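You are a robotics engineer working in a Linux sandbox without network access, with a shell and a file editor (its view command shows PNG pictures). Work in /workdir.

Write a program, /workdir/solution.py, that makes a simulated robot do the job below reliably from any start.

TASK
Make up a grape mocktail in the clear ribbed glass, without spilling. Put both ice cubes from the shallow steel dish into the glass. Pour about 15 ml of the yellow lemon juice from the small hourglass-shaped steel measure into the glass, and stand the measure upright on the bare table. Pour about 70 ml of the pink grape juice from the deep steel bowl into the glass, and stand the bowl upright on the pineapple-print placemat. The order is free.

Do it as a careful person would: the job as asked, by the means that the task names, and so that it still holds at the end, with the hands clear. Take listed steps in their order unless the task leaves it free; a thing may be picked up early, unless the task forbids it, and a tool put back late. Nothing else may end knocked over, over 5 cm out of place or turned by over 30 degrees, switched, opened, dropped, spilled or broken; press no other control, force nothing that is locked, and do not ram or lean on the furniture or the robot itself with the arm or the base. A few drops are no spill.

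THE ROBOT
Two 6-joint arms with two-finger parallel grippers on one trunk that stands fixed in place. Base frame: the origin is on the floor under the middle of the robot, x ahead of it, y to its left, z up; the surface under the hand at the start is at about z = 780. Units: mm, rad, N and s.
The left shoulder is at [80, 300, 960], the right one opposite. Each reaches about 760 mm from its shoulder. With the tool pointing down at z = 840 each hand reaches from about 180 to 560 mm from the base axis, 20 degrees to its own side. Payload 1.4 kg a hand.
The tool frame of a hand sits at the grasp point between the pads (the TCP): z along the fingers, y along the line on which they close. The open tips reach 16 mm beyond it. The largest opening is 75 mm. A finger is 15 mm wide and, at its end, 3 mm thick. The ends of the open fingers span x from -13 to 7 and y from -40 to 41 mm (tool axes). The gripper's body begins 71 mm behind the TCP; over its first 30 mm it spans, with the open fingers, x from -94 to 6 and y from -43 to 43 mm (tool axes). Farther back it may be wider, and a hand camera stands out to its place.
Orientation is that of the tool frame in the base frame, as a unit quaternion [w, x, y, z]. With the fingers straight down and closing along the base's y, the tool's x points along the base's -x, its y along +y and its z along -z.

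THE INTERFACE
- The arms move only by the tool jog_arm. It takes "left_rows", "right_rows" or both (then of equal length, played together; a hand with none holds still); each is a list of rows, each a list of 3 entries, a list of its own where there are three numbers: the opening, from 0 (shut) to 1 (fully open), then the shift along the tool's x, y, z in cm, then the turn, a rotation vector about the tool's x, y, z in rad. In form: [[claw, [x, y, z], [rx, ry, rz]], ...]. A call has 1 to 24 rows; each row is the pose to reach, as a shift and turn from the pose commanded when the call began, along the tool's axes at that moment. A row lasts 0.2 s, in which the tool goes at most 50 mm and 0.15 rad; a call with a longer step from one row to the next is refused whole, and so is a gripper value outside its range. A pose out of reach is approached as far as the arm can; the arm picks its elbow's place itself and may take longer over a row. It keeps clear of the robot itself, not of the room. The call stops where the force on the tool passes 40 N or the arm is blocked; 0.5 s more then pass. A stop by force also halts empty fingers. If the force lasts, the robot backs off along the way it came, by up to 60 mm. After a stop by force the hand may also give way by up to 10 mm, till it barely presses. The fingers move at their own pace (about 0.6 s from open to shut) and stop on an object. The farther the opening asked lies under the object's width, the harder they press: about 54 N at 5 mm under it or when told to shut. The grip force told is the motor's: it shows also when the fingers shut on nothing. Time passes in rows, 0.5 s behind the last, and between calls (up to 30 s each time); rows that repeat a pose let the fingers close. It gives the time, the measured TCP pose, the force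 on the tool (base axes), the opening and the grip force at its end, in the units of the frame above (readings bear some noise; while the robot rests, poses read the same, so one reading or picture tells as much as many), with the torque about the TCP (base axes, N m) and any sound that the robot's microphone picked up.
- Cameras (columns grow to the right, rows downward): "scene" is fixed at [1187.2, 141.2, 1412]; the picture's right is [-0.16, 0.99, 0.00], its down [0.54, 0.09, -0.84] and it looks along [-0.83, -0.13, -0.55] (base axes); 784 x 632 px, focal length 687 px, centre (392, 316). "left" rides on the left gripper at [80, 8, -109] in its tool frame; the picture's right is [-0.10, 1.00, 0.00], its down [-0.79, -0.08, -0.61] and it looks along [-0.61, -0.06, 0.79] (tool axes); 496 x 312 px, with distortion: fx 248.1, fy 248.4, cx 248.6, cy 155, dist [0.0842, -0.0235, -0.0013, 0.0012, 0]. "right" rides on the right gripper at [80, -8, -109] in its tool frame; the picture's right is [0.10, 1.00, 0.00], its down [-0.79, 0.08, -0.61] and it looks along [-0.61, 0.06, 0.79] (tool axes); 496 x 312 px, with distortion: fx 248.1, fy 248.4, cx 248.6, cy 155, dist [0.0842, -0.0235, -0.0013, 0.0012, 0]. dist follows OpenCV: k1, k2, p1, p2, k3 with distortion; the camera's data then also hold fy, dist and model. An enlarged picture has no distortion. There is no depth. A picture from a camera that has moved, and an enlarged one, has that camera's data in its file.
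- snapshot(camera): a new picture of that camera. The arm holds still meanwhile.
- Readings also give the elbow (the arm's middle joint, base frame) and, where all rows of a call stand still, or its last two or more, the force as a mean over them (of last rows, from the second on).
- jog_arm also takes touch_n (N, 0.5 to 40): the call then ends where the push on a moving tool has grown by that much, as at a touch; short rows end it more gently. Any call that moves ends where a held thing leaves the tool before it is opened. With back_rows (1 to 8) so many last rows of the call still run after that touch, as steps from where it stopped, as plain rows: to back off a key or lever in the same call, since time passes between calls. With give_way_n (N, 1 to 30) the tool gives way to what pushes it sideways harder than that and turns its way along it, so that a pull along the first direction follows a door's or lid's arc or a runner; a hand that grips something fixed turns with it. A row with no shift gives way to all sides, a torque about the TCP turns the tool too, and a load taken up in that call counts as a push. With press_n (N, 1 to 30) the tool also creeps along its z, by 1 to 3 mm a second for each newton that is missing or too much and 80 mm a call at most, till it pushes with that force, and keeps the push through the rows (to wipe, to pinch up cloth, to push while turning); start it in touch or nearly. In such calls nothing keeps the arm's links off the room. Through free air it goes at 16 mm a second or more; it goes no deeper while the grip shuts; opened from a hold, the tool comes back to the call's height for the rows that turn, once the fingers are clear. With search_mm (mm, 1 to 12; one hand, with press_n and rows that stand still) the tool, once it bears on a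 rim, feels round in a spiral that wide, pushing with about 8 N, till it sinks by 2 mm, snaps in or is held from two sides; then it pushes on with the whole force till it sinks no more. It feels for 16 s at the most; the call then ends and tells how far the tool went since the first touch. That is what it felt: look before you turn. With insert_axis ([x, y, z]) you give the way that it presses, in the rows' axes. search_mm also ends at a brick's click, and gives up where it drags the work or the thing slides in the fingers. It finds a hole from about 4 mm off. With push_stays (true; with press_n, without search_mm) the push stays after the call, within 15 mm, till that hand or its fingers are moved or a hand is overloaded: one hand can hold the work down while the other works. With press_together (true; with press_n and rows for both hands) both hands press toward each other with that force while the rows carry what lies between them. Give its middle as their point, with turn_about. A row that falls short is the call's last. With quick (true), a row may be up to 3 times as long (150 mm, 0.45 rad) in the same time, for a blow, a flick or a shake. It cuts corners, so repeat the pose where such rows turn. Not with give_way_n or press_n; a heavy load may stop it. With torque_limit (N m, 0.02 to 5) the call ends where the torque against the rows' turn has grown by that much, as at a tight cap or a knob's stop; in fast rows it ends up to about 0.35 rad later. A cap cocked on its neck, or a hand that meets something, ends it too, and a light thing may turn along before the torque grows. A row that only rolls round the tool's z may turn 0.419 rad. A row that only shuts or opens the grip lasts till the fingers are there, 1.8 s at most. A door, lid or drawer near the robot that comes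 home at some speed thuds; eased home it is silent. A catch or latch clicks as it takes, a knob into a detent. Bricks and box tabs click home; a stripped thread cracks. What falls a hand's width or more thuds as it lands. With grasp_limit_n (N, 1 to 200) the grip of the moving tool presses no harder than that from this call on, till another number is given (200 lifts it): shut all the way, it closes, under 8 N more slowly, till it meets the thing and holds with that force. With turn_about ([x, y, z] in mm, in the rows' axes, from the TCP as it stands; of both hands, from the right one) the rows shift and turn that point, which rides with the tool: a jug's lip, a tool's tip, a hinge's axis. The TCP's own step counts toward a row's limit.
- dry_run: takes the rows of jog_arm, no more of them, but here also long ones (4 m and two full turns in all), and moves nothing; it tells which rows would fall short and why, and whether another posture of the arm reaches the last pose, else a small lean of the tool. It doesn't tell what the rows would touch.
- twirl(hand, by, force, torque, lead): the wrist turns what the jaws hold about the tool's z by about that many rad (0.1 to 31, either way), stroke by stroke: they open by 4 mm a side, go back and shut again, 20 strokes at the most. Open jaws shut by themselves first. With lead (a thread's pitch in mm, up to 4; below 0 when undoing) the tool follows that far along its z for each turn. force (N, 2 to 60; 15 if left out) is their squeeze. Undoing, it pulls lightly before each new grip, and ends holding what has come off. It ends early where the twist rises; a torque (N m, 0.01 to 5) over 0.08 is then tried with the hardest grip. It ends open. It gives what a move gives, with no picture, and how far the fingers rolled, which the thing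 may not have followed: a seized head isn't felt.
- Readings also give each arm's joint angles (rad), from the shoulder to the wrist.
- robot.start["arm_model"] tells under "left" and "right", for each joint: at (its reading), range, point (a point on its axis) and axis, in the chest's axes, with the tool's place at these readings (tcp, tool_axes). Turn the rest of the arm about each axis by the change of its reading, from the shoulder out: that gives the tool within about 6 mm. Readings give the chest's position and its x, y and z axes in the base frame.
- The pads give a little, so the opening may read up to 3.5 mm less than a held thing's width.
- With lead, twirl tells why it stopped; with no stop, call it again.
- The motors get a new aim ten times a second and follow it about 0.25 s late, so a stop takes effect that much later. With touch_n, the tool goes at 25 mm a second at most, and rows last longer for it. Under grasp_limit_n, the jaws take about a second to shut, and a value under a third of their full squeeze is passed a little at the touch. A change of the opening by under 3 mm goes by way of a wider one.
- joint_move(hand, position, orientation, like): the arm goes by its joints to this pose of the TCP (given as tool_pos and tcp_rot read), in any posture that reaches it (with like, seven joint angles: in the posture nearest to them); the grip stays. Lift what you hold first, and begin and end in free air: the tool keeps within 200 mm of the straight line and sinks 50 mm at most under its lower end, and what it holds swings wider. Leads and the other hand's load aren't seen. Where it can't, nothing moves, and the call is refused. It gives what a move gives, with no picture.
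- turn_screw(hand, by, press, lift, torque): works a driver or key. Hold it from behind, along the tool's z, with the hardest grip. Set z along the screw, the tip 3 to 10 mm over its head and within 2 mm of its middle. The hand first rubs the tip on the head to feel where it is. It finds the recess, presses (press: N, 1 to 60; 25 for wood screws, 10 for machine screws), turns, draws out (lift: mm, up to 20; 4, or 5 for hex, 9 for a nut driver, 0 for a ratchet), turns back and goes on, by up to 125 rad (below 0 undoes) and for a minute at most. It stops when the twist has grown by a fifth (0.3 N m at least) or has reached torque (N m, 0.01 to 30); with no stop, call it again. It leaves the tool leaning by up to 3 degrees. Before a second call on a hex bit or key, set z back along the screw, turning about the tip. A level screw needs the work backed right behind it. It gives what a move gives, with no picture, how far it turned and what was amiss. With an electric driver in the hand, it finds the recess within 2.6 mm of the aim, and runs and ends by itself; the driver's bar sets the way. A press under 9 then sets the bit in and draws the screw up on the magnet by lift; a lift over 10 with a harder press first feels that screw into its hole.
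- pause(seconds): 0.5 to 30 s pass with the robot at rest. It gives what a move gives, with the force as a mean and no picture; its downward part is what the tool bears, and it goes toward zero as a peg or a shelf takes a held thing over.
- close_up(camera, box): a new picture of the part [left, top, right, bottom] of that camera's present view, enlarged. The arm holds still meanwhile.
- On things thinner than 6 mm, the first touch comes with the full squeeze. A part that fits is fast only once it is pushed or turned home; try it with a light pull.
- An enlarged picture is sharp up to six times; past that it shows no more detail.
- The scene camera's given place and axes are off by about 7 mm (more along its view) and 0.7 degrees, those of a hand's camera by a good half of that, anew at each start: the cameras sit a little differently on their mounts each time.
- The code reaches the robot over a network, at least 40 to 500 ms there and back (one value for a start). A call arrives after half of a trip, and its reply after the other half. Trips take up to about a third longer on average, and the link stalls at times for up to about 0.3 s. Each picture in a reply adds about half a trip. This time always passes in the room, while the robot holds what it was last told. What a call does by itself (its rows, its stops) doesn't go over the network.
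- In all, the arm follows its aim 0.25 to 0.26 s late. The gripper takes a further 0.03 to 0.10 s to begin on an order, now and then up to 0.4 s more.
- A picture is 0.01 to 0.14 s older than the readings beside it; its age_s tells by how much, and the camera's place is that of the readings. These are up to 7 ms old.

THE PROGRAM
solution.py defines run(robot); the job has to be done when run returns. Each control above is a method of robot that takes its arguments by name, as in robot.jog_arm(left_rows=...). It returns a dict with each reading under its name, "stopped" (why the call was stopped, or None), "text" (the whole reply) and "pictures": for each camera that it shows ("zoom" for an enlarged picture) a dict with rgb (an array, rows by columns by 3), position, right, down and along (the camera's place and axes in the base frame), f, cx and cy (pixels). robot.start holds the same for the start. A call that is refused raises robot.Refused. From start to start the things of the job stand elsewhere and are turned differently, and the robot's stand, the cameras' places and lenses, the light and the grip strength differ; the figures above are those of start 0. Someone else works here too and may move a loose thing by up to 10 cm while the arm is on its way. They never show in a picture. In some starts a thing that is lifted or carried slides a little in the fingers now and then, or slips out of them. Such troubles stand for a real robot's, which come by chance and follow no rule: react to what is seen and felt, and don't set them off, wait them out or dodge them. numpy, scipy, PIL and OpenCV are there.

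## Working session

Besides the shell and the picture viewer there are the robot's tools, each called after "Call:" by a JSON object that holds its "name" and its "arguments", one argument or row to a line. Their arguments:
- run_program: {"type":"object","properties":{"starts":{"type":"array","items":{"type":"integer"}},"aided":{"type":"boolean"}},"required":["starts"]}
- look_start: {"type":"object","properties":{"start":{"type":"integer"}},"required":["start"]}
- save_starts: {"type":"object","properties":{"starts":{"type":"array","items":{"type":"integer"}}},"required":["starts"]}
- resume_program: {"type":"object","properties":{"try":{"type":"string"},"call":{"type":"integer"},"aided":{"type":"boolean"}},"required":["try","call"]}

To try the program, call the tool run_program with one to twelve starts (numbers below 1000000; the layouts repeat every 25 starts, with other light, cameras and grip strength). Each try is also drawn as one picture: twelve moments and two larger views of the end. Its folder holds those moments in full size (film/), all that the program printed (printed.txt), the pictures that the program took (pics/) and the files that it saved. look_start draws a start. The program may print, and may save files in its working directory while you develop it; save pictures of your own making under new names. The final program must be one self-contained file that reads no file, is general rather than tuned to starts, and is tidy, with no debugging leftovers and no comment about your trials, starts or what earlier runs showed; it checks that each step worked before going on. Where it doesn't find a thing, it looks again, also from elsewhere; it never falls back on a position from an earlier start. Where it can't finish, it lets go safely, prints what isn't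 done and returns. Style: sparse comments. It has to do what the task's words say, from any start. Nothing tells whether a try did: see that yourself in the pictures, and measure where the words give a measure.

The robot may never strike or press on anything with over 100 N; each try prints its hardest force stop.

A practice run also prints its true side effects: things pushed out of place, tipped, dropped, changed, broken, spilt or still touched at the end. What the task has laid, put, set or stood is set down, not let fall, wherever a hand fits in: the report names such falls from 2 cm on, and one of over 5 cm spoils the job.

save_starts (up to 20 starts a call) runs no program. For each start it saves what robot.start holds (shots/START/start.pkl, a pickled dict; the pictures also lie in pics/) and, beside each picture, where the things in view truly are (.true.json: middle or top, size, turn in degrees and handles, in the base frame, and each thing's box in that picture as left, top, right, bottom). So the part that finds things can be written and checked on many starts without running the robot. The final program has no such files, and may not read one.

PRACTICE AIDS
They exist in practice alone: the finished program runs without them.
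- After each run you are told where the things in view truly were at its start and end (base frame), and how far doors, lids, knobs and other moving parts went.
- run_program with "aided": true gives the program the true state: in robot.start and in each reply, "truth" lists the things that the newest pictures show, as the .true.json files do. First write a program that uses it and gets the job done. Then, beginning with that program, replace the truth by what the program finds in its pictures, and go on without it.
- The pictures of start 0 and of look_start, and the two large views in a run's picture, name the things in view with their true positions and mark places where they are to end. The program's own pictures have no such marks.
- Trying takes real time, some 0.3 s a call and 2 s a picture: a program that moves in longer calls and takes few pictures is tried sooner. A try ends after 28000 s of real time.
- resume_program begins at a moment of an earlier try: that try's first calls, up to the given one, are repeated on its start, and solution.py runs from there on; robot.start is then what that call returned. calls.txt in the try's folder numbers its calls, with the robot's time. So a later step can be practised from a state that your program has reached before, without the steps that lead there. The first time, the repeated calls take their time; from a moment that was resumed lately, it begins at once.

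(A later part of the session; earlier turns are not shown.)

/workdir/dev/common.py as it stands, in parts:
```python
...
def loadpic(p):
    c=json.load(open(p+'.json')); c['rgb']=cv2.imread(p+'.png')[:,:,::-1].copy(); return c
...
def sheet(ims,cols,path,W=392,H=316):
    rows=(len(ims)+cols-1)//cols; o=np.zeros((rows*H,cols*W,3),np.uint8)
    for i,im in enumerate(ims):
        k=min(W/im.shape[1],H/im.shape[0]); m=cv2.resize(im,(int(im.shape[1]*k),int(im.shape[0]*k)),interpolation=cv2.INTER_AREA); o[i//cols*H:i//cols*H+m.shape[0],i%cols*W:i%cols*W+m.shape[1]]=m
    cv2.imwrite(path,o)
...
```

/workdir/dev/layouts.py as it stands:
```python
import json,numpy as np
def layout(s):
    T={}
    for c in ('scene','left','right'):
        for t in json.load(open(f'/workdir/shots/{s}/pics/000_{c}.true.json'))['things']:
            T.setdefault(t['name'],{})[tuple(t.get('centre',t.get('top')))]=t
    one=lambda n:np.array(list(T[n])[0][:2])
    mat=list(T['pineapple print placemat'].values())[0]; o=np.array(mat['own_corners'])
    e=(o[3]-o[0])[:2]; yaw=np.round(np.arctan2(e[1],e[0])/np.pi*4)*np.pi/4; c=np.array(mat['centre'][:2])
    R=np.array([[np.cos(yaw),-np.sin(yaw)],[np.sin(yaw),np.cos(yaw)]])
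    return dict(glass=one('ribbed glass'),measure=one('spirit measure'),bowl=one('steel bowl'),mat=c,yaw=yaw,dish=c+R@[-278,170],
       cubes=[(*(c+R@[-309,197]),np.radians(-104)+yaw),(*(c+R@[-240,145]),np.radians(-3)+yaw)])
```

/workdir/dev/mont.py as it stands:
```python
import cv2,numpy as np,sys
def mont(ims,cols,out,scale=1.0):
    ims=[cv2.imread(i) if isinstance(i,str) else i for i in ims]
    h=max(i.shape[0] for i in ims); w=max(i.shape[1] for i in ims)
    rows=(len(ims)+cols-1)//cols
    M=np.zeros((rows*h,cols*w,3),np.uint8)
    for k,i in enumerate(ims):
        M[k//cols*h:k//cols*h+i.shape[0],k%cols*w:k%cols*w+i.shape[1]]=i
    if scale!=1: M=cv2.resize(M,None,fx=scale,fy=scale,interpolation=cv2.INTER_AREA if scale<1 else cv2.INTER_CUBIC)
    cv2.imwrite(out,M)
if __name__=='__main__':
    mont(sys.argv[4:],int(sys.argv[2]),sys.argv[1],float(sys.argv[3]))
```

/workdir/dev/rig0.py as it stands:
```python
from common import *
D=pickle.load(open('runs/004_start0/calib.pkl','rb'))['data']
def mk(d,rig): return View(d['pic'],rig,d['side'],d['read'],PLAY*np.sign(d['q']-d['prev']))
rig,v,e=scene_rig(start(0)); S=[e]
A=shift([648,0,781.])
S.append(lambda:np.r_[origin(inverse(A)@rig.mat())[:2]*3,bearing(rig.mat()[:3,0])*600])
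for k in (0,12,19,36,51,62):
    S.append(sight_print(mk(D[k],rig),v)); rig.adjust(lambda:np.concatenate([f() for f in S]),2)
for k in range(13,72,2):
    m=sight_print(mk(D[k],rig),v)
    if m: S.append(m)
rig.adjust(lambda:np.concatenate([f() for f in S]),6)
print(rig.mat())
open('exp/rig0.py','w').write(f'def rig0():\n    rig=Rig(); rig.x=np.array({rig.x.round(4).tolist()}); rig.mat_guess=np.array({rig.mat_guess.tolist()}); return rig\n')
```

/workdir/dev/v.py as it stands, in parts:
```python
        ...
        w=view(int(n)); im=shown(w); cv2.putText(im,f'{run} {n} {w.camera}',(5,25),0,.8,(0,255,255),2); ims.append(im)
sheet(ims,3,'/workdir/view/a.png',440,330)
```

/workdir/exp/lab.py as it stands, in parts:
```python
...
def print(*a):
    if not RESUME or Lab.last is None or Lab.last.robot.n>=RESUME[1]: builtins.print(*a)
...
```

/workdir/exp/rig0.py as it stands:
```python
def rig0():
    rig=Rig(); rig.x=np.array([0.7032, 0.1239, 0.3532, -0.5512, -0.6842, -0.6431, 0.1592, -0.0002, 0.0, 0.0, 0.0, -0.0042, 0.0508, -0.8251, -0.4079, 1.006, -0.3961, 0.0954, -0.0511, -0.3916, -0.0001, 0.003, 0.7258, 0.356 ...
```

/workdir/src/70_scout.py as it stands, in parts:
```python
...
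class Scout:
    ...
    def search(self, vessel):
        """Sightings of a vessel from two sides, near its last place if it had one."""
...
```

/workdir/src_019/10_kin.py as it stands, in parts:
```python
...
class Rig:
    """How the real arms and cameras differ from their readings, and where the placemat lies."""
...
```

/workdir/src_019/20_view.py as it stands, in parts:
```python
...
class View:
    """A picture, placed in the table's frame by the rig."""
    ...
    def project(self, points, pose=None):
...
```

Call:
{"name": "run_program", "arguments": {
  "starts": [13,18,19,20,21,22,23,24,25,26,27,28],
  "aided": true
}}

```text
start 13: the program ran to its end; ended at 378 s after 283 calls; force stops 0; side effects: none; picture: runs/020_start13/film.png
truly, at the start (base frame, mm): ice cube middle [661.0, 253.0, 792.0], turned -149.0 degrees; ribbed glass middle [514.0, 117.0, 838.0], turned 79.0 degrees; ice cube middle [674.0, 168.0, 792.0], turned -48.0 degrees; spirit measure middle [443.0, -35.0, 824.0], turned 109.0 degrees; dark wooden table top [757.0, -120.0, 780.0], turned -135.0 degrees; steel bowl middle [631.0, -123.0, 812.0], turned 56.0 degrees; pineapple print placemat middle [741.0, -105.0, 781.0], its own corners [[798.0, 206.0, 781.0], [430.0, -161.0, 781.0], [684.0, -416.0, 781.0], [1052.0, -48.0, 781.0]], 100% lying open; lemon half middle [329.0, -470.0, 814.0], turned -85.0 degrees; lemon half middle [244.0, -477.0, 811.0], turned -35.0 degrees; right table drawer middle [351.0, -153.0, 679.0], slid to 0.0 (shut 0.0, open 320.0); wooden board middle [247.0, -502.0, 788.0], turned -135.0 degrees; wooden muddler middle [583.0, -481.0, 796.0], turned -131.0 degrees; ice dish middle [665.0, 212.0, 798.0], turned -135.0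 degrees; bar spoon middle [781.0, -371.0, 784.0], turned -135.0 degrees; left table drawer middle [790.0, 285.0, 679.0], slid to 0.0 (shut 0.0, open 320.0)
truly, at the end (base frame, mm): ribbed glass middle [514.0, 117.0, 838.0], turned 79.0 degrees; spirit measure middle [443.0, -35.0, 824.0], turned 108.0 degrees; dark wooden table top [757.0, -120.0, 780.0], turned -135.0 degrees; steel bowl middle [631.0, -123.0, 812.0], turned 58.0 degrees; pineapple print placemat middle [741.0, -105.0, 781.0], its own corners [[798.0, 206.0, 781.0], [430.0, -161.0, 781.0], [684.0, -416.0, 781.0], [1052.0, -48.0, 781.0]], 100% lying open; lemon half middle [329.0, -470.0, 814.0], turned -85.0 degrees; lid middle [311.0, -693.0, 990.0], turned -135.0 degrees; lemon half middle [244.0, -477.0, 811.0], turned -35.0 degrees; lemon half middle [269.0, -403.0, 813.0], turned -135.0 degrees; wooden board middle [247.0, -502.0, 788.0], turned -135.0 degrees; soda water bottle middle [311.0, -693.0, 886.0], turned -135.0 degrees; lemon reamer middle [435.0, -605.0, 817.0], turned -135.0 degrees; mint sprig middle [147.0, -510.0, 799.0], turned -150.0 degrees; lid middle [403.0, -799.0, 1008.0], turned -135.0 degrees; wooden muddler middle [583.0, -481.0, 796.0], turned -131.0 degrees; lemonade bottle middle [403.0, -799.0, 896.0], turned -135.0 degrees
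truly, parts that move: right table drawer slides from 0 (shut) to 320 (open) mm: 0 at the start, 0 to 0 on the way, 0 at the end; left table drawer slides from 0 (shut) to 320 (open) mm: 0 at the start, 0 to 0 on the way, 0 at the end

start 18: the program ran to its end; ended at 373 s after 264 calls; force stops 0; side effects: none; picture: runs/020_start18/film.png
truly, at the start (base frame, mm): ice cube middle [439.0, 197.0, 792.0], turned -104.0 degrees; ribbed glass middle [473.0, 36.0, 838.0], turned 8.0 degrees; ice cube middle [508.0, 145.0, 792.0], turned -3.0 degrees; spirit measure middle [373.0, -180.0, 824.0], turned -89.0 degrees; dark wooden table top [770.0, 0.0, 780.0], turned -90.0 degrees; steel bowl middle [753.0, -28.0, 812.0], turned 20.0 degrees; pineapple print placemat middle [748.0, 0.0, 781.0], its own corners [[568.0, 260.0, 781.0], [568.0, -260.0, 781.0], [928.0, -260.0, 781.0], [928.0, 260.0, 781.0]], 100% lying open; ice dish middle [470.0, 170.0, 798.0], turned -90.0 degrees; black grape middle [615.0, 364.0, 790.0], turned -174.0 degrees; black grape middle [624.0, 340.0, 791.0], turned -83.0 degrees; black grape middle [610.0, 391.0, 791.0], turned 67.0 degrees; black grape middle [628.0, 407.0, 790.0], turned 144.0 degrees; black grape middle [656.0, 336.0, 791.0], turned 39.0 degrees; black grape middle [657.0, 369.0, 791.0], turned 119.0 degrees; grape dish middle [660.0, 375.0, 798.0], turned -90.0 degrees; black grape middle [655.0, 395.0, 790.0], turned -19.0 degrees
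truly, at the end (base frame, mm): ribbed glass middle [473.0, 36.0, 838.0], turned 8.0 degrees; spirit measure middle [405.0, -179.0, 824.0], turned -86.0 degrees; steel bowl middle [739.0, -28.0, 812.0], turned 28.0 degrees; pineapple print placemat middle [748.0, 0.0, 781.0], its own corners [[568.0, 260.0, 781.0], [568.0, -260.0, 781.0], [928.0, -260.0, 781.0], [928.0, 260.0, 781.0]], 100% lying open; kitchen scale tare button middle [594.0, 565.0, 799.0], slid to -0.0 (shut 0.0, open 2.0); lemon half middle [625.0, -545.0, 813.0], turned -90.0 degrees; black grape middle [610.0, 391.0, 791.0], turned 67.0 degrees; black grape middle [628.0, 407.0, 790.0], turned 144.0 degrees; black grape middle [615.0, 364.0, 790.0], turned -174.0 degrees; sugar spoon middle [658.0, 488.0, 784.0], turned 2.0 degrees; black grape middle [650.0, 422.0, 790.0], turned 12.0 degrees; black grape middle [624.0, 340.0, 791.0], turned -83.0 degrees; lemon half middle [660.0, -615.0, 811.0], turned 10.0 degrees; black grape middle [655.0, 395.0, 790.0], turned -19.0 degrees; mint sprig middle [614.0, -706.0, 799.0], turned -105.0 degrees; grape dish middle [660.0, 375.0, 798.0], turned -90.0 degrees
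truly, parts that move: kitchen scale tare button slides from 0 (shut) to 2 (open) mm: -0 at the start, -0 to -0 on the way, -0 at the end

start 19: the program ran to its end; ended at 508 s after 315 calls; force stops 0; side effects: none; picture: runs/020_start19/film.png
truly, at the start (base frame, mm): ice cube middle [389.0, 47.0, 792.0], turned -104.0 degrees; ribbed glass middle [355.0, -119.0, 838.0], turned 154.0 degrees; ice cube middle [458.0, -5.0, 792.0], turned -3.0 degrees; spirit measure middle [424.0, -267.0, 824.0], turned -65.0 degrees; dark wooden table top [720.0, -150.0, 780.0], turned -90.0 degrees; steel bowl middle [745.0, -102.0, 812.0], turned 16.0 degrees; pineapple print placemat middle [698.0, -150.0, 781.0], its own corners [[518.0, 110.0, 781.0], [518.0, -410.0, 781.0], [878.0, -410.0, 781.0], [878.0, 110.0, 781.0]], 100% lying open; black grape middle [560.0, 241.0, 791.0], turned 67.0 degrees; black grape middle [578.0, 257.0, 790.0], turned 144.0 degrees; black grape middle [565.0, 214.0, 790.0], turned -174.0 degrees; sugar spoon middle [608.0, 338.0, 784.0], turned 2.0 degrees; black grape middle [600.0, 272.0, 790.0], turned 12.0 degrees; black grape middle [605.0, 245.0, 790.0], turned -19.0 degrees; grape dish middle [610.0, 225.0, 798.0], turned -90.0 degrees; black grape middle [607.0, 219.0, 791.0], turned 119.0 degrees; black grape middle [632.0, 267.0, 791.0], turned -5.0 degrees
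truly, at the end (base frame, mm): ribbed glass middle [355.0, -119.0, 838.0], turned 154.0 degrees; spirit measure middle [424.0, -266.0, 824.0], turned -62.0 degrees; dark wooden table top [720.0, -150.0, 780.0], turned -90.0 degrees; steel bowl middle [728.0, -100.0, 812.0], turned 15.0 degrees; pineapple print placemat middle [698.0, -150.0, 781.0], its own corners [[518.0, 110.0, 781.0], [518.0, -410.0, 781.0], [878.0, -410.0, 781.0], [878.0, 110.0, 781.0]], 100% lying open; kitchen scale middle [630.0, 470.0, 789.0], turned -90.0 degrees; lemon half middle [575.0, -695.0, 813.0], turned -90.0 degrees; sugar spoon middle [608.0, 338.0, 784.0], turned 2.0 degrees; black grape middle [560.0, 241.0, 791.0], turned 67.0 degrees; black grape middle [578.0, 257.0, 790.0], turned 144.0 degrees; black grape middle [600.0, 272.0, 790.0], turned 12.0 degrees; black grape middle [565.0, 214.0, 790.0], turned -174.0 degrees; black grape middle [605.0, 245.0, 790.0], turned -19.0 degrees; black grape middle [632.0, 267.0, 791.0], turned -5.0 degrees; lemon half middle [665.0, -700.0, 814.0], turned -40.0 degrees; lemon half middle [610.0, -765.0, 811.0], turned 10.0 degrees
truly, parts that move: kitchen scale tare button slides from 0 (shut) to 2 (open) mm: -0 at the start, -0 to -0 on the way, -0 at the end; blender speed dial turns from 0 (shut) to 120 (open) degrees: 0 at the start, 0 to 0 on the way, 0 at the end; left table drawer slides from 0 (shut) to 320 (open) mm: 0 at the start, 0 to 0 on the way, 0 at the end
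76 !! search the measure is not to be seen standing anywhere
266 !! search the glass is not to be seen standing anywhere

start 20: the program ran to its end; ended at 425 s after 267 calls; force stops 0; side effects: none; picture: runs/020_start20/film.png
truly, at the start (base frame, mm): ice cube middle [389.0, 147.0, 792.0], turned -104.0 degrees; ribbed glass middle [360.0, -141.0, 838.0], turned 117.0 degrees; ice cube middle [458.0, 95.0, 792.0], turned -3.0 degrees; spirit measure middle [453.0, -385.0, 824.0], turned 44.0 degrees; dark wooden table top [720.0, -50.0, 780.0], turned -90.0 degrees; steel bowl middle [710.0, -87.0, 812.0], turned -30.0 degrees; pineapple print placemat middle [698.0, -50.0, 781.0], its own corners [[518.0, 210.0, 781.0], [518.0, -310.0, 781.0], [878.0, -310.0, 781.0], [878.0, 210.0, 781.0]], 100% lying open; black grape middle [560.0, 341.0, 791.0], turned 67.0 degrees; black grape middle [565.0, 314.0, 790.0], turned -174.0 degrees; black grape middle [574.0, 290.0, 791.0], turned -83.0 degrees; ice dish middle [420.0, 120.0, 798.0], turned -90.0 degrees; black grape middle [578.0, 357.0, 790.0], turned 144.0 degrees; black grape middle [606.0, 286.0, 791.0], turned 39.0 degrees; black grape middle [607.0, 319.0, 791.0], turned 119.0 degrees; black grape middle [605.0, 345.0, 790.0], turned -19.0 degrees; grape dish middle [610.0, 325.0, 798.0], turned -90.0 degrees
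truly, at the end (base frame, mm): ribbed glass middle [360.0, -141.0, 838.0], turned 117.0 degrees; ice cube middle [360.0, -150.0, 835.0], turned 108.0 degrees; spirit measure middle [439.0, -383.0, 824.0], turned 46.0 degrees; dark wooden table top [720.0, -50.0, 780.0], turned -90.0 degrees; steel bowl middle [710.0, -86.0, 812.0], turned -32.0 degrees; pineapple print placemat middle [698.0, -50.0, 781.0], its own corners [[518.0, 210.0, 781.0], [518.0, -310.0, 781.0], [878.0, -310.0, 781.0], [878.0, 210.0, 781.0]], 100% lying open; lemon half middle [575.0, -595.0, 813.0], turned -90.0 degrees; sugar spoon middle [608.0, 438.0, 784.0], turned 2.0 degrees; black grape middle [560.0, 341.0, 791.0], turned 67.0 degrees; black grape middle [578.0, 357.0, 790.0], turned 144.0 degrees; black grape middle [565.0, 314.0, 790.0], turned -174.0 degrees; black grape middle [600.0, 372.0, 790.0], turned 12.0 degrees; black grape middle [605.0, 345.0, 790.0], turned -19.0 degrees; black grape middle [574.0, 290.0, 791.0], turned -83.0 degrees; lemon half middle [610.0, -665.0, 811.0], turned 10.0 degrees; grape dish middle [610.0, 325.0, 798.0], turned -90.0 degrees
truly, parts that move: kitchen scale tare button slides from 0 (shut) to 2 (open) mm: -0 at the start, -0 to -0 on the way, -0 at the end; blender speed dial turns from 0 (shut) to 120 (open) degrees: 0 at the start, 0 to 0 on the way, 0 at the end

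start 21: the program ran to its end; ended at 408 s after 262 calls; force stops 0; side effects: none; picture: runs/020_start21/film.png
truly, at the start (base frame, mm): ice cube middle [389.0, 47.0, 792.0], turned -104.0 degrees; ribbed glass middle [336.0, -155.0, 838.0], turned 84.0 degrees; ice cube middle [458.0, -5.0, 792.0], turned -3.0 degrees; spirit measure middle [442.0, -242.0, 824.0], turned 33.0 degrees; dark wooden table top [720.0, -150.0, 780.0], turned -90.0 degrees; steel bowl middle [674.0, -209.0, 812.0], turned -52.0 degrees; pineapple print placemat middle [698.0, -150.0, 781.0], its own corners [[518.0, 110.0, 781.0], [518.0, -410.0, 781.0], [878.0, -410.0, 781.0], [878.0, 110.0, 781.0]], 100% lying open; black grape middle [560.0, 241.0, 791.0], turned 67.0 degrees; kitchen scale tare button middle [544.0, 415.0, 799.0], slid to -0.0 (shut 0.0, open 2.0); black grape middle [578.0, 257.0, 790.0], turned 144.0 degrees; black grape middle [565.0, 214.0, 790.0], turned -174.0 degrees; sugar spoon middle [608.0, 338.0, 784.0], turned 2.0 degrees; black grape middle [600.0, 272.0, 790.0], turned 12.0 degrees; black grape middle [574.0, 190.0, 791.0], turned -83.0 degrees; black grape middle [605.0, 245.0, 790.0], turned -19.0 degrees; grape dish middle [610.0, 225.0, 798.0], turned -90.0 degrees
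truly, at the end (base frame, mm): ribbed glass middle [336.0, -155.0, 838.0], turned 84.0 degrees; ice cube middle [339.0, -163.0, 837.0], turned 115.0 degrees; spirit measure middle [442.0, -241.0, 824.0], turned 43.0 degrees; dark wooden table top [720.0, -150.0, 780.0], turned -90.0 degrees; steel bowl middle [676.0, -209.0, 812.0], turned -41.0 degrees; pineapple print placemat middle [698.0, -150.0, 781.0], its own corners [[518.0, 110.0, 781.0], [518.0, -410.0, 781.0], [878.0, -410.0, 781.0], [878.0, 110.0, 781.0]], 100% lying open; kitchen scale tare button middle [544.0, 415.0, 799.0], slid to -0.0 (shut 0.0, open 2.0); kitchen scale middle [630.0, 470.0, 789.0], turned -90.0 degrees; lemon half middle [575.0, -695.0, 813.0], turned -90.0 degrees; sugar spoon middle [608.0, 338.0, 784.0], turned 2.0 degrees; black grape middle [560.0, 241.0, 791.0], turned 67.0 degrees; black grape middle [578.0, 257.0, 790.0], turned 144.0 degrees; black grape middle [600.0, 272.0, 790.0], turned 12.0 degrees; black grape middle [565.0, 214.0, 790.0], turned -174.0 degrees; black grape middle [605.0, 245.0, 790.0], turned -19.0 degrees; black grape middle [632.0, 267.0, 791.0], turned -5.0 degrees
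truly, parts that move: kitchen scale tare button slides from 0 (shut) to 2 (open) mm: -0 at the start, -0 to -0 on the way, -0 at the end; left table drawer slides from 0 (shut) to 320 (open) mm: 0 at the start, 0 to 0 on the way, 0 at the end

start 22: the program ran to its end; ended at 376 s after 238 calls; force stops 0; side effects: none; picture: runs/020_start22/film.png
truly, at the start (base frame, mm): ice cube middle [389.0, 347.0, 792.0], turned -104.0 degrees; ribbed glass middle [381.0, 140.0, 838.0], turned 156.0 degrees; ice cube middle [458.0, 295.0, 792.0], turned -3.0 degrees; spirit measure middle [347.0, -129.0, 824.0], turned -126.0 degrees; dark wooden table top [720.0, 150.0, 780.0], turned -90.0 degrees; steel bowl middle [782.0, 163.0, 812.0], turned -154.0 degrees; pineapple print placemat middle [698.0, 150.0, 781.0], its own corners [[518.0, 410.0, 781.0], [518.0, -110.0, 781.0], [878.0, -110.0, 781.0], [878.0, 410.0, 781.0]], 100% lying open; ice dish middle [420.0, 320.0, 798.0], turned -90.0 degrees; lemon half middle [575.0, -395.0, 813.0], turned -90.0 degrees; lemon half middle [610.0, -465.0, 811.0], turned 10.0 degrees; lemon half middle [665.0, -400.0, 814.0], turned -40.0 degrees; black grape middle [560.0, 541.0, 791.0], turned 67.0 degrees; wooden board middle [630.0, -480.0, 788.0], turned -90.0 degrees; mint sprig middle [564.0, -556.0, 799.0], turned -105.0 degrees; grape dish middle [610.0, 525.0, 798.0], turned -90.0 degrees; black grape middle [578.0, 557.0, 790.0], turned 144.0 degrees
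truly, at the end (base frame, mm): ribbed glass middle [381.0, 140.0, 838.0], turned 156.0 degrees; spirit measure middle [361.0, -104.0, 824.0], turned -123.0 degrees; dark wooden table top [720.0, 150.0, 780.0], turned -90.0 degrees; steel bowl middle [765.0, 157.0, 812.0], turned -162.0 degrees; pineapple print placemat middle [698.0, 150.0, 781.0], its own corners [[518.0, 410.0, 781.0], [518.0, -110.0, 781.0], [878.0, -110.0, 781.0], [878.0, 410.0, 781.0]], 100% lying open; ice dish middle [420.0, 320.0, 798.0], turned -90.0 degrees; mint sprig middle [564.0, -556.0, 799.0], turned -105.0 degrees; lemon half middle [575.0, -395.0, 813.0], turned -90.0 degrees; lemon half middle [610.0, -465.0, 811.0], turned 10.0 degrees; wooden board middle [630.0, -480.0, 788.0], turned -90.0 degrees; mint sprig middle [630.0, -561.0, 799.0], turned -80.0 degrees; lemon half middle [665.0, -400.0, 814.0], turned -40.0 degrees; mint sprig middle [695.0, -541.0, 799.0], turned -55.0 degrees
truly, parts that move: blender speed dial turns from 0 (shut) to 120 (open) degrees: 0 at the start, 0 to 0 on the way, 0 at the end

start 23: the program ran to its end; ended at 372 s after 260 calls; force stops 0; side effects: none; picture: runs/020_start23/film.png
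truly, at the start (base frame, mm): ice cube middle [439.0, 297.0, 792.0], turned -104.0 degrees; ribbed glass middle [414.0, 59.0, 838.0], turned 170.0 degrees; ice cube middle [508.0, 245.0, 792.0], turned -3.0 degrees; spirit measure middle [490.0, -173.0, 824.0], turned 54.0 degrees; dark wooden table top [770.0, 100.0, 780.0], turned -90.0 degrees; steel bowl middle [647.0, 47.0, 812.0], turned 46.0 degrees; pineapple print placemat middle [748.0, 100.0, 781.0], its own corners [[568.0, 360.0, 781.0], [568.0, -160.0, 781.0], [928.0, -160.0, 781.0], [928.0, 360.0, 781.0]], 100% lying open; lemon half middle [625.0, -445.0, 813.0], turned -90.0 degrees; left table drawer middle [507.0, 410.0, 679.0], slid to 0.0 (shut 0.0, open 320.0); lemon half middle [660.0, -515.0, 811.0], turned 10.0 degrees; lemon half middle [715.0, -450.0, 814.0], turned -40.0 degrees; ice dish middle [470.0, 270.0, 798.0], turned -90.0 degrees; wooden board middle [680.0, -530.0, 788.0], turned -90.0 degrees; mint sprig middle [614.0, -606.0, 799.0], turned -105.0 degrees; black grape middle [657.0, 469.0, 791.0], turned 119.0 degrees; grape dish middle [660.0, 475.0, 798.0], turned -90.0 degrees
truly, at the end (base frame, mm): ribbed glass middle [414.0, 59.0, 838.0], turned 170.0 degrees; spirit measure middle [490.0, -188.0, 824.0], turned 53.0 degrees; dark wooden table top [770.0, 100.0, 780.0], turned -90.0 degrees; steel bowl middle [663.0, 48.0, 812.0], turned 50.0 degrees; pineapple print placemat middle [748.0, 100.0, 781.0], its own corners [[568.0, 360.0, 781.0], [568.0, -160.0, 781.0], [928.0, -160.0, 781.0], [928.0, 360.0, 781.0]], 100% lying open; ice dish middle [470.0, 270.0, 798.0], turned -90.0 degrees; lemon half middle [625.0, -445.0, 813.0], turned -90.0 degrees; mint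 sprig middle [614.0, -606.0, 799.0], turned -105.0 degrees; lemon half middle [660.0, -515.0, 811.0], turned 10.0 degrees; wooden board middle [680.0, -530.0, 788.0], turned -90.0 degrees; mint sprig middle [680.0, -611.0, 799.0], turned -80.0 degrees; lemon half middle [715.0, -450.0, 814.0], turned -40.0 degrees
truly, parts that move: left table drawer slides from 0 (shut) to 320 (open) mm: 0 at the start, 0 to 0 on the way, 0 at the end

start 24: the program ran to its end; ended at 362 s after 261 calls; force stops 0; side effects: none; picture: runs/020_start24/film.png
truly, at the start (base frame, mm): ice cube middle [389.0, 147.0, 792.0], turned -104.0 degrees; ribbed glass middle [388.0, -106.0, 838.0], turned -98.0 degrees; ice cube middle [458.0, 95.0, 792.0], turned -3.0 degrees; spirit measure middle [397.0, -240.0, 824.0], turned -28.0 degrees; dark wooden table top [720.0, -50.0, 780.0], turned -90.0 degrees; steel bowl middle [692.0, 84.0, 812.0], turned 11.0 degrees; pineapple print placemat middle [698.0, -50.0, 781.0], its own corners [[518.0, 210.0, 781.0], [518.0, -310.0, 781.0], [878.0, -310.0, 781.0], [878.0, 210.0, 781.0]], 100% lying open; black grape middle [560.0, 341.0, 791.0], turned 67.0 degrees; black grape middle [565.0, 314.0, 790.0], turned -174.0 degrees; black grape middle [574.0, 290.0, 791.0], turned -83.0 degrees; ice dish middle [420.0, 120.0, 798.0], turned -90.0 degrees; black grape middle [578.0, 357.0, 790.0], turned 144.0 degrees; black grape middle [606.0, 286.0, 791.0], turned 39.0 degrees; black grape middle [607.0, 319.0, 791.0], turned 119.0 degrees; black grape middle [605.0, 345.0, 790.0], turned -19.0 degrees; grape dish middle [610.0, 325.0, 798.0], turned -90.0 degrees
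truly, at the end (base frame, mm): ice cube middle [393.0, -102.0, 820.0], turned -141.0 degrees; ribbed glass middle [388.0, -106.0, 838.0], turned -98.0 degrees; ice cube middle [388.0, -115.0, 836.0], turned 92.0 degrees; spirit measure middle [396.0, -239.0, 824.0], turned -34.0 degrees; dark wooden table top [720.0, -50.0, 780.0], turned -90.0 degrees; steel bowl middle [694.0, 85.0, 812.0], turned 19.0 degrees; pineapple print placemat middle [698.0, -50.0, 781.0], its own corners [[518.0, 210.0, 781.0], [518.0, -310.0, 781.0], [878.0, -310.0, 781.0], [878.0, 210.0, 781.0]], 100% lying open; lemon half middle [575.0, -595.0, 813.0], turned -90.0 degrees; grape dish middle [610.0, 325.0, 798.0], turned -90.0 degrees; lemon half middle [610.0, -665.0, 811.0], turned 10.0 degrees; lemon half middle [665.0, -600.0, 814.0], turned -40.0 degrees; mint sprig middle [564.0, -756.0, 799.0], turned -105.0 degrees; wooden board middle [630.0, -680.0, 788.0], turned -90.0 degrees; ice dish middle [420.0, 120.0, 798.0], turned -90.0 degrees
truly, parts that move: right table drawer slides from 0 (shut) to 320 (open) mm: 0 at the start, 0 to 0 on the way, 0 at the end; kitchen scale tare button slides from 0 (shut) to 2 (open) mm: -0 at the start, -0 to -0 on the way, -0 at the end; blender speed dial turns from 0 (shut) to 120 (open) degrees: 0 at the start, 0 to 0 on the way, 0 at the end; blender paddle turns from 0 (shut) to 180 (open) degrees: -0 at the start, -0 to -0 on the way, -0 at the end

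start 25: the program ran to its end; ended at 377 s after 274 calls; force stops 0; side effects: none; picture: runs/020_start25/film.png
truly, at the start (base frame, mm): ice cube middle [339.0, 197.0, 792.0], turned -104.0 degrees; ribbed glass middle [426.0, -60.0, 838.0], turned -100.0 degrees; ice cube middle [408.0, 145.0, 792.0], turned -3.0 degrees; spirit measure middle [368.0, -212.0, 824.0], turned -96.0 degrees; dark wooden table top [670.0, 0.0, 780.0], turned -90.0 degrees; steel bowl middle [728.0, -50.0, 812.0], turned 82.0 degrees; pineapple print placemat middle [648.0, 0.0, 781.0], its own corners [[468.0, 260.0, 781.0], [468.0, -260.0, 781.0], [828.0, -260.0, 781.0], [828.0, 260.0, 781.0]], 100% lying open; ice dish middle [370.0, 170.0, 798.0], turned -90.0 degrees; black grape middle [524.0, 340.0, 791.0], turned -83.0 degrees; black grape middle [515.0, 364.0, 790.0], turned -174.0 degrees; black grape middle [556.0, 336.0, 791.0], turned 39.0 degrees; black grape middle [557.0, 369.0, 791.0], turned 119.0 degrees; grape dish middle [560.0, 375.0, 798.0], turned -90.0 degrees; black grape middle [586.0, 353.0, 790.0], turned -62.0 degrees; black grape middle [594.0, 331.0, 791.0], turned -145.0 degrees; black grape middle [607.0, 369.0, 790.0], turned 50.0 degrees
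truly, at the end (base frame, mm): ribbed glass middle [426.0, -60.0, 838.0], turned -100.0 degrees; spirit measure middle [367.0, -210.0, 824.0], turned -105.0 degrees; dark wooden table top [670.0, 0.0, 780.0], turned -90.0 degrees; steel bowl middle [727.0, -52.0, 812.0], turned 75.0 degrees; pineapple print placemat middle [648.0, 0.0, 781.0], its own corners [[468.0, 260.0, 781.0], [468.0, -260.0, 781.0], [828.0, -260.0, 781.0], [828.0, 260.0, 781.0]], 100% lying open; kitchen scale tare button middle [494.0, 565.0, 799.0], slid to -0.0 (shut 0.0, open 2.0); lemon half middle [525.0, -545.0, 813.0], turned -90.0 degrees; black grape middle [510.0, 391.0, 791.0], turned 67.0 degrees; black grape middle [528.0, 407.0, 790.0], turned 144.0 degrees; sugar spoon middle [558.0, 488.0, 784.0], turned 2.0 degrees; black grape middle [515.0, 364.0, 790.0], turned -174.0 degrees; black grape middle [550.0, 422.0, 790.0], turned 12.0 degrees; black grape middle [555.0, 395.0, 790.0], turned -19.0 degrees; black grape middle [524.0, 340.0, 791.0], turned -83.0 degrees; lemon half middle [560.0, -615.0, 811.0], turned 10.0 degrees; grape dish middle [560.0, 375.0, 798.0], turned -90.0 degrees
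truly, parts that move: blender speed dial turns from 0 (shut) to 120 (open) degrees: 0 at the start, 0 to 0 on the way, 0 at the end; kitchen scale tare button slides from 0 (shut) to 2 (open) mm: -0 at the start, -0 to -0 on the way, -0 at the end

start 26: the program ran to its end; ended at 413 s after 269 calls; force stops 0; side effects: none; picture: runs/020_start26/film.png
truly, at the start (base frame, mm): ice cube middle [389.0, 147.0, 792.0], turned -104.0 degrees; ribbed glass middle [425.0, -120.0, 838.0], turned -104.0 degrees; ice cube middle [458.0, 95.0, 792.0], turned -3.0 degrees; spirit measure middle [407.0, -205.0, 824.0], turned 161.0 degrees; dark wooden table top [720.0, -50.0, 780.0], turned -90.0 degrees; steel bowl middle [780.0, -54.0, 812.0], turned -134.0 degrees; pineapple print placemat middle [698.0, -50.0, 781.0], its own corners [[518.0, 210.0, 781.0], [518.0, -310.0, 781.0], [878.0, -310.0, 781.0], [878.0, 210.0, 781.0]], 100% lying open; black grape middle [560.0, 341.0, 791.0], turned 67.0 degrees; black grape middle [565.0, 314.0, 790.0], turned -174.0 degrees; black grape middle [574.0, 290.0, 791.0], turned -83.0 degrees; ice dish middle [420.0, 120.0, 798.0], turned -90.0 degrees; black grape middle [578.0, 357.0, 790.0], turned 144.0 degrees; black grape middle [606.0, 286.0, 791.0], turned 39.0 degrees; black grape middle [607.0, 319.0, 791.0], turned 119.0 degrees; black grape middle [605.0, 345.0, 790.0], turned -19.0 degrees; grape dish middle [610.0, 325.0, 798.0], turned -90.0 degrees
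truly, at the end (base frame, mm): ribbed glass middle [425.0, -120.0, 838.0], turned -104.0 degrees; spirit measure middle [406.0, -205.0, 824.0], turned 165.0 degrees; dark wooden table top [720.0, -50.0, 780.0], turned -90.0 degrees; steel bowl middle [765.0, -68.0, 812.0], turned -148.0 degrees; pineapple print placemat middle [698.0, -50.0, 781.0], its own corners [[518.0, 210.0, 781.0], [518.0, -310.0, 781.0], [878.0, -310.0, 781.0], [878.0, 210.0, 781.0]], 100% lying open; kitchen scale tare button middle [544.0, 515.0, 799.0], slid to -0.0 (shut 0.0, open 2.0); lemon half middle [575.0, -595.0, 813.0], turned -90.0 degrees; black grape middle [560.0, 341.0, 791.0], turned 67.0 degrees; sugar spoon middle [608.0, 438.0, 784.0], turned 2.0 degrees; black grape middle [578.0, 357.0, 790.0], turned 144.0 degrees; black grape middle [565.0, 314.0, 790.0], turned -174.0 degrees; black grape middle [600.0, 372.0, 790.0], turned 12.0 degrees; black grape middle [605.0, 345.0, 790.0], turned -19.0 degrees; kitchen scale middle [630.0, 570.0, 789.0], turned -90.0 degrees; black grape middle [574.0, 290.0, 791.0], turned -83.0 degrees; grape dish middle [610.0, 325.0, 798.0], turned -90.0 degrees
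truly, parts that move: kitchen scale tare button slides from 0 (shut) to 2 (open) mm: -0 at the start, -0 to -0 on the way, -0 at the end; blender speed dial turns from 0 (shut) to 120 (open) degrees: 0 at the start, 0 to 0 on the way, 0 at the end

start 27: the program ran to its end; ended at 494 s after 274 calls; force stops 0; side effects: none; picture: runs/020_start27/film.png
truly, at the start (base frame, mm): ice cube middle [389.0, 147.0, 792.0], turned -104.0 degrees; ribbed glass middle [395.0, -97.0, 838.0], turned 144.0 degrees; ice cube middle [458.0, 95.0, 792.0], turned -3.0 degrees; spirit measure middle [375.0, -303.0, 824.0], turned 62.0 degrees; dark wooden table top [720.0, -50.0, 780.0], turned -90.0 degrees; steel bowl middle [736.0, -25.0, 812.0], turned -121.0 degrees; pineapple print placemat middle [698.0, -50.0, 781.0], its own corners [[518.0, 210.0, 781.0], [518.0, -310.0, 781.0], [878.0, -310.0, 781.0], [878.0, 210.0, 781.0]], 100% lying open; black grape middle [560.0, 341.0, 791.0], turned 67.0 degrees; black grape middle [565.0, 314.0, 790.0], turned -174.0 degrees; black grape middle [574.0, 290.0, 791.0], turned -83.0 degrees; ice dish middle [420.0, 120.0, 798.0], turned -90.0 degrees; black grape middle [578.0, 357.0, 790.0], turned 144.0 degrees; black grape middle [606.0, 286.0, 791.0], turned 39.0 degrees; black grape middle [607.0, 319.0, 791.0], turned 119.0 degrees; black grape middle [605.0, 345.0, 790.0], turned -19.0 degrees; grape dish middle [610.0, 325.0, 798.0], turned -90.0 degrees
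truly, at the end (base frame, mm): ribbed glass middle [395.0, -97.0, 838.0], turned 144.0 degrees; spirit measure middle [375.0, -302.0, 824.0], turned 61.0 degrees; dark wooden table top [720.0, -50.0, 780.0], turned -90.0 degrees; steel bowl middle [724.0, -23.0, 812.0], turned -121.0 degrees; pineapple print placemat middle [698.0, -50.0, 781.0], its own corners [[518.0, 210.0, 781.0], [518.0, -310.0, 781.0], [878.0, -310.0, 781.0], [878.0, 210.0, 781.0]], 100% lying open; kitchen scale tare button middle [544.0, 515.0, 799.0], slid to -0.0 (shut 0.0, open 2.0); black grape middle [560.0, 341.0, 791.0], turned 67.0 degrees; sugar spoon middle [608.0, 438.0, 784.0], turned 2.0 degrees; black grape middle [578.0, 357.0, 790.0], turned 144.0 degrees; black grape middle [565.0, 314.0, 790.0], turned -174.0 degrees; black grape middle [600.0, 372.0, 790.0], turned 12.0 degrees; black grape middle [605.0, 345.0, 790.0], turned -19.0 degrees; kitchen scale middle [630.0, 570.0, 789.0], turned -90.0 degrees; black grape middle [574.0, 290.0, 791.0], turned -83.0 degrees; grape dish middle [610.0, 325.0, 798.0], turned -90.0 degrees; black grape middle [632.0, 367.0, 791.0], turned -5.0 degrees
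truly, parts that move: kitchen scale tare button slides from 0 (shut) to 2 (open) mm: -0 at the start, -0 to -0 on the way, -0 at the end

start 28: the program ran to its end; ended at 562 s after 296 calls; force stops 0; side effects: none; picture: runs/020_start28/film.png
truly, at the start (base frame, mm): ice cube middle [339.0, 97.0, 792.0], turned -104.0 degrees; ribbed glass middle [398.0, -130.0, 838.0], turned -140.0 degrees; ice cube middle [408.0, 45.0, 792.0], turned -3.0 degrees; spirit measure middle [305.0, -247.0, 824.0], turned -161.0 degrees; dark wooden table top [670.0, -100.0, 780.0], turned -90.0 degrees; steel bowl middle [741.0, -158.0, 812.0], turned 151.0 degrees; pineapple print placemat middle [648.0, -100.0, 781.0], its own corners [[468.0, 160.0, 781.0], [468.0, -360.0, 781.0], [828.0, -360.0, 781.0], [828.0, 160.0, 781.0]], 100% lying open; black grape middle [510.0, 291.0, 791.0], turned 67.0 degrees; black grape middle [515.0, 264.0, 790.0], turned -174.0 degrees; black grape middle [528.0, 307.0, 790.0], turned 144.0 degrees; black grape middle [524.0, 240.0, 791.0], turned -83.0 degrees; black grape middle [550.0, 322.0, 790.0], turned 12.0 degrees; black grape middle [555.0, 295.0, 790.0], turned -19.0 degrees; black grape middle [557.0, 269.0, 791.0], turned 119.0 degrees; grape dish middle [560.0, 275.0, 798.0], turned -90.0 degrees; black grape middle [556.0, 236.0, 791.0], turned 39.0 degrees
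truly, at the end (base frame, mm): ribbed glass middle [398.0, -130.0, 838.0], turned -140.0 degrees; spirit measure middle [305.0, -247.0, 824.0], turned -168.0 degrees; dark wooden table top [670.0, -100.0, 780.0], turned -90.0 degrees; steel bowl middle [743.0, -158.0, 812.0], turned 152.0 degrees; pineapple print placemat middle [648.0, -100.0, 781.0], its own corners [[468.0, 160.0, 781.0], [468.0, -360.0, 781.0], [828.0, -360.0, 781.0], [828.0, 160.0, 781.0]], 100% lying open; sugar spoon middle [558.0, 388.0, 784.0], turned 2.0 degrees; lemon half middle [525.0, -645.0, 813.0], turned -90.0 degrees; black grape middle [510.0, 291.0, 791.0], turned 67.0 degrees; black grape middle [528.0, 307.0, 790.0], turned 144.0 degrees; black grape middle [550.0, 322.0, 790.0], turned 12.0 degrees; black grape middle [515.0, 264.0, 790.0], turned -174.0 degrees; black grape middle [555.0, 295.0, 790.0], turned -19.0 degrees; black grape middle [582.0, 317.0, 791.0], turned -5.0 degrees; grape dish middle [560.0, 275.0, 798.0], turned -90.0 degrees; black grape middle [524.0, 240.0, 791.0], turned -83.0 degrees; black grape middle [557.0, 269.0, 791.0], turned 119.0 degrees
truly, parts that move: kitchen scale tare button slides from 0 (shut) to 2 (open) mm: -0 at the start, -0 to -0 on the way, -0 at the end
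74 !! take_cube an ice cube has been moved
```

```bash
cd /workdir; export OMP_NUM_THREADS=1; cat > dev/sum.py <<'E'
import re,sys
for run in sys.argv[1:]:
    L=open(f'/workdir/runs/{run}/log.txt').read().splitlines(); o=run+' '
    for l in L:
        m=re.search(r"HELD.*tilt ([\d.]+) true (.*) change.*opening ([\d.]+)",l)
        if m and float(m[1])>42:
            t=re.search(r"\], (\d+)\)",m[2]); o+=f" {m[1]}/{t[1] if t else '?'}({m[3]})"
        if '== pour' in l: o+=' |'+l.split()[-1][0]
        if 'shore' in l: o+=' s'+l.split()[-1]
        if '!!' in l: o+=' !!'+l.split()[0]
        if ' search ' in l and int(l.split()[0])>62 and '!!' not in l: o+=' S'+l.split()[0]+l.split()[-1][0]
    print(o)
E
cat > dev/ends.py <<'E'
from common import *
ims=[]
for run in sys.argv[1:]:
    f=sorted(glob.glob(f'/workdir/runs/{run}/pics/*.png'))[-1]; im=cv2.imread(f); cv2.putText(im,run,(5,35),0,1.2,(0,255,255),2); ims.append(im)
sheet(ims,4,'/workdir/view/a.png',392,316)
E
R=$(cd runs; ls -d 020_*); python dev/sum.py $R; python dev/amounts.py $R; python dev/ends.py $R
```

```text
020_start13  |m 56.9/57(22.3) s0.16 s0.87 |b 51.7/51(5.8) 55.6/55(5.8) s0.27 s0.67
020_start18  |m 57.8/58(22.9) s0.14 s0.93 |b 50.7/51(5.6) 55.4/55(5.6) s0.07 s0.72
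020_start19  S72m !!76 |m 53.2/57(22.4) s0.23 s0.91 |b S231g !!266 |b 51.2/51(6.0) 55.1/55(5.8) s0.21 s0.62
020_start20  |m 56.6/57(22.6) s0.20 s0.95 |b 50.5/51(5.6) 55.8/56(5.5) s0.16 s0.74
020_start21  |m 57.0/57(23.2) s0.05 s0.98 |b 50.9/51(5.3) 55.8/55(5.3) s0.12 s0.77
020_start22  |m 53.0/54(23.4) s0.21 s0.97 |b 51.6/52(5.6) 56.1/56(5.6) s0.21 s0.57
020_start23  |m 56.8/57(22.8) s0.38 s0.97 |b 51.0/51(6.6) 55.6/56(6.3) s0.21 s0.67
020_start24  |m 56.6/57(22.8) s0.09 s0.86 |b 51.5/52(5.7) 55.4/56(5.7) s0.22 s0.84
020_start25  |m 56.2/56(22.5) s0.24 s0.90 |b 51.0/51(5.7) 55.7/56(5.7) s0.22 s0.75
020_start26  |m 56.5/57(22.6) s0.25 s1.00 |b 52.5/52(6.3) 55.3/55(6.3) s0.24 s0.52
020_start27  |m 56.3/55(22.3) s0.17 s0.58 |b 51.3/51(6.5) 56.0/56(6.5) s0.26 s0.66
020_start28  !!74 |m 56.6/57(22.4) s0.08 s1.10 |b 51.1/51(5.6) 56.2/56(5.6) s0.15 s0.87
020_start13 | measure 8.2->26.2 = 15.8 ml | bowl 46.5->58.0 = 75.2 ml
020_start18 | measure 8.2->25.8 = 15.5 ml | bowl 46.8->58.0 = 73.4 ml
020_start19 | measure 8.2->25.0 = 15.0 ml | bowl 47.0->57.8 = 70.2 ml
020_start20 | measure 8.2->24.5 = 14.7 ml | bowl 46.5->58.6 = 78.9 ml
020_start21 | measure 8.2->26.0 = 15.7 ml | bowl 46.8->58.2 = 74.9 ml
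020_start22 | measure 8.2->23.8 = 14.1 ml | bowl 46.5->58.5 = 78.2 ml
020_start23 | measure 8.5->24.8 = 14.6 ml | bowl 46.6->58.6 = 78.0 ml
020_start24 | measure 8.1->25.2 = 15.3 ml | bowl 46.5->58.9 = 80.3 ml
020_start25 | measure 8.4->25.0 = 14.9 ml | bowl 46.5->58.2 = 76.7 ml
020_start26 | measure 8.1->24.0 = 14.5 ml | bowl 46.5->57.8 = 73.6 ml
020_start27 | measure 8.4->23.8 = 14.0 ml | bowl 46.8->58.5 = 76.4 ml
020_start28 | measure 8.2->26.0 = 15.7 ml | bowl 46.8->58.2 = 74.9 ml
```

View /workdir/view/a.png

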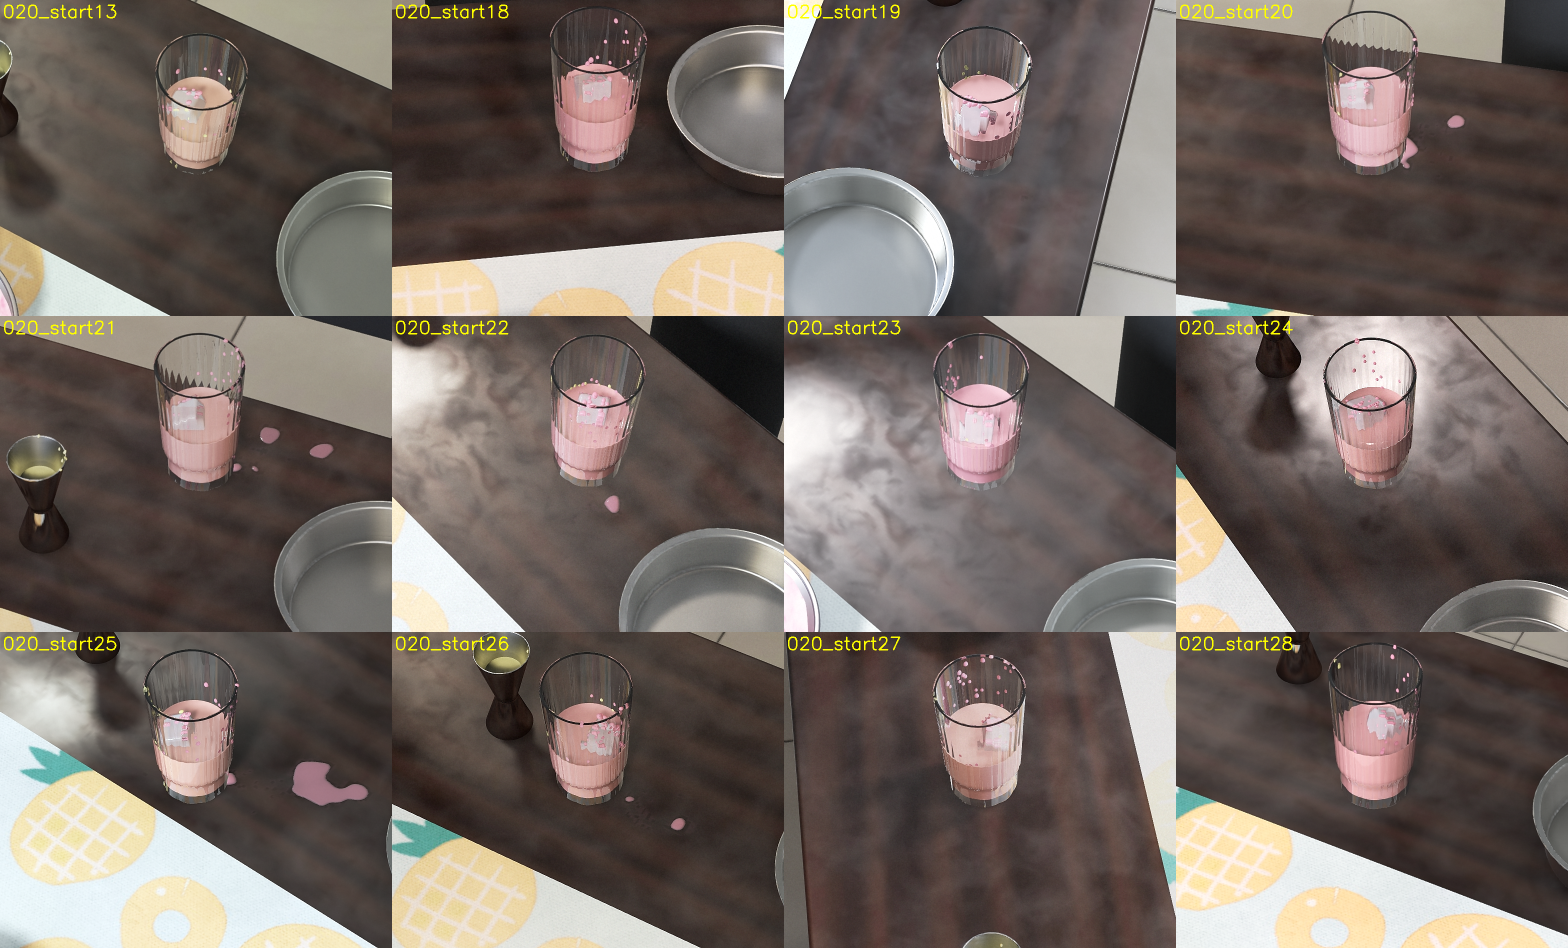

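```bash
cd /workdir; export OMP_NUM_THREADS=1; cat > dev/ends2.py <<'E'
from common import *
import re
ims=[]
for run in sys.argv[1:]:
    s=int(run.split('start')[1]); L=layout(s%25)
    im=cv2.imread(sorted(glob.glob(f'/workdir/runs/{run}/film/*.png'))[-1]); k=400/632; x0=(640-784*k)/2
    c=loadpic(sorted(glob.glob(f'/workdir/runs/{run}/pics/*scene.png'))[0][:-4]); v=View(c,Rig(),'scene')
    u=v.project(np.r_[L['glass'],800])*k+[x0,0]
    m=cv2.resize(cv2.getRectSubPix(im,(110,110),tuple(u)),(260,260),interpolation=cv2.INTER_CUBIC); cv2.putText(m,run,(5,15),0,.5,(0,255,255),1); ims.append(m)
sheet(ims,6,'/workdir/view/a.png',260,260)
E
python dev/ends2.py $(cd runs; ls -d 018_* 019_*) 020_start20 020_start21 020_start22 020_start25 020_start26
```

```text
(no output)
```

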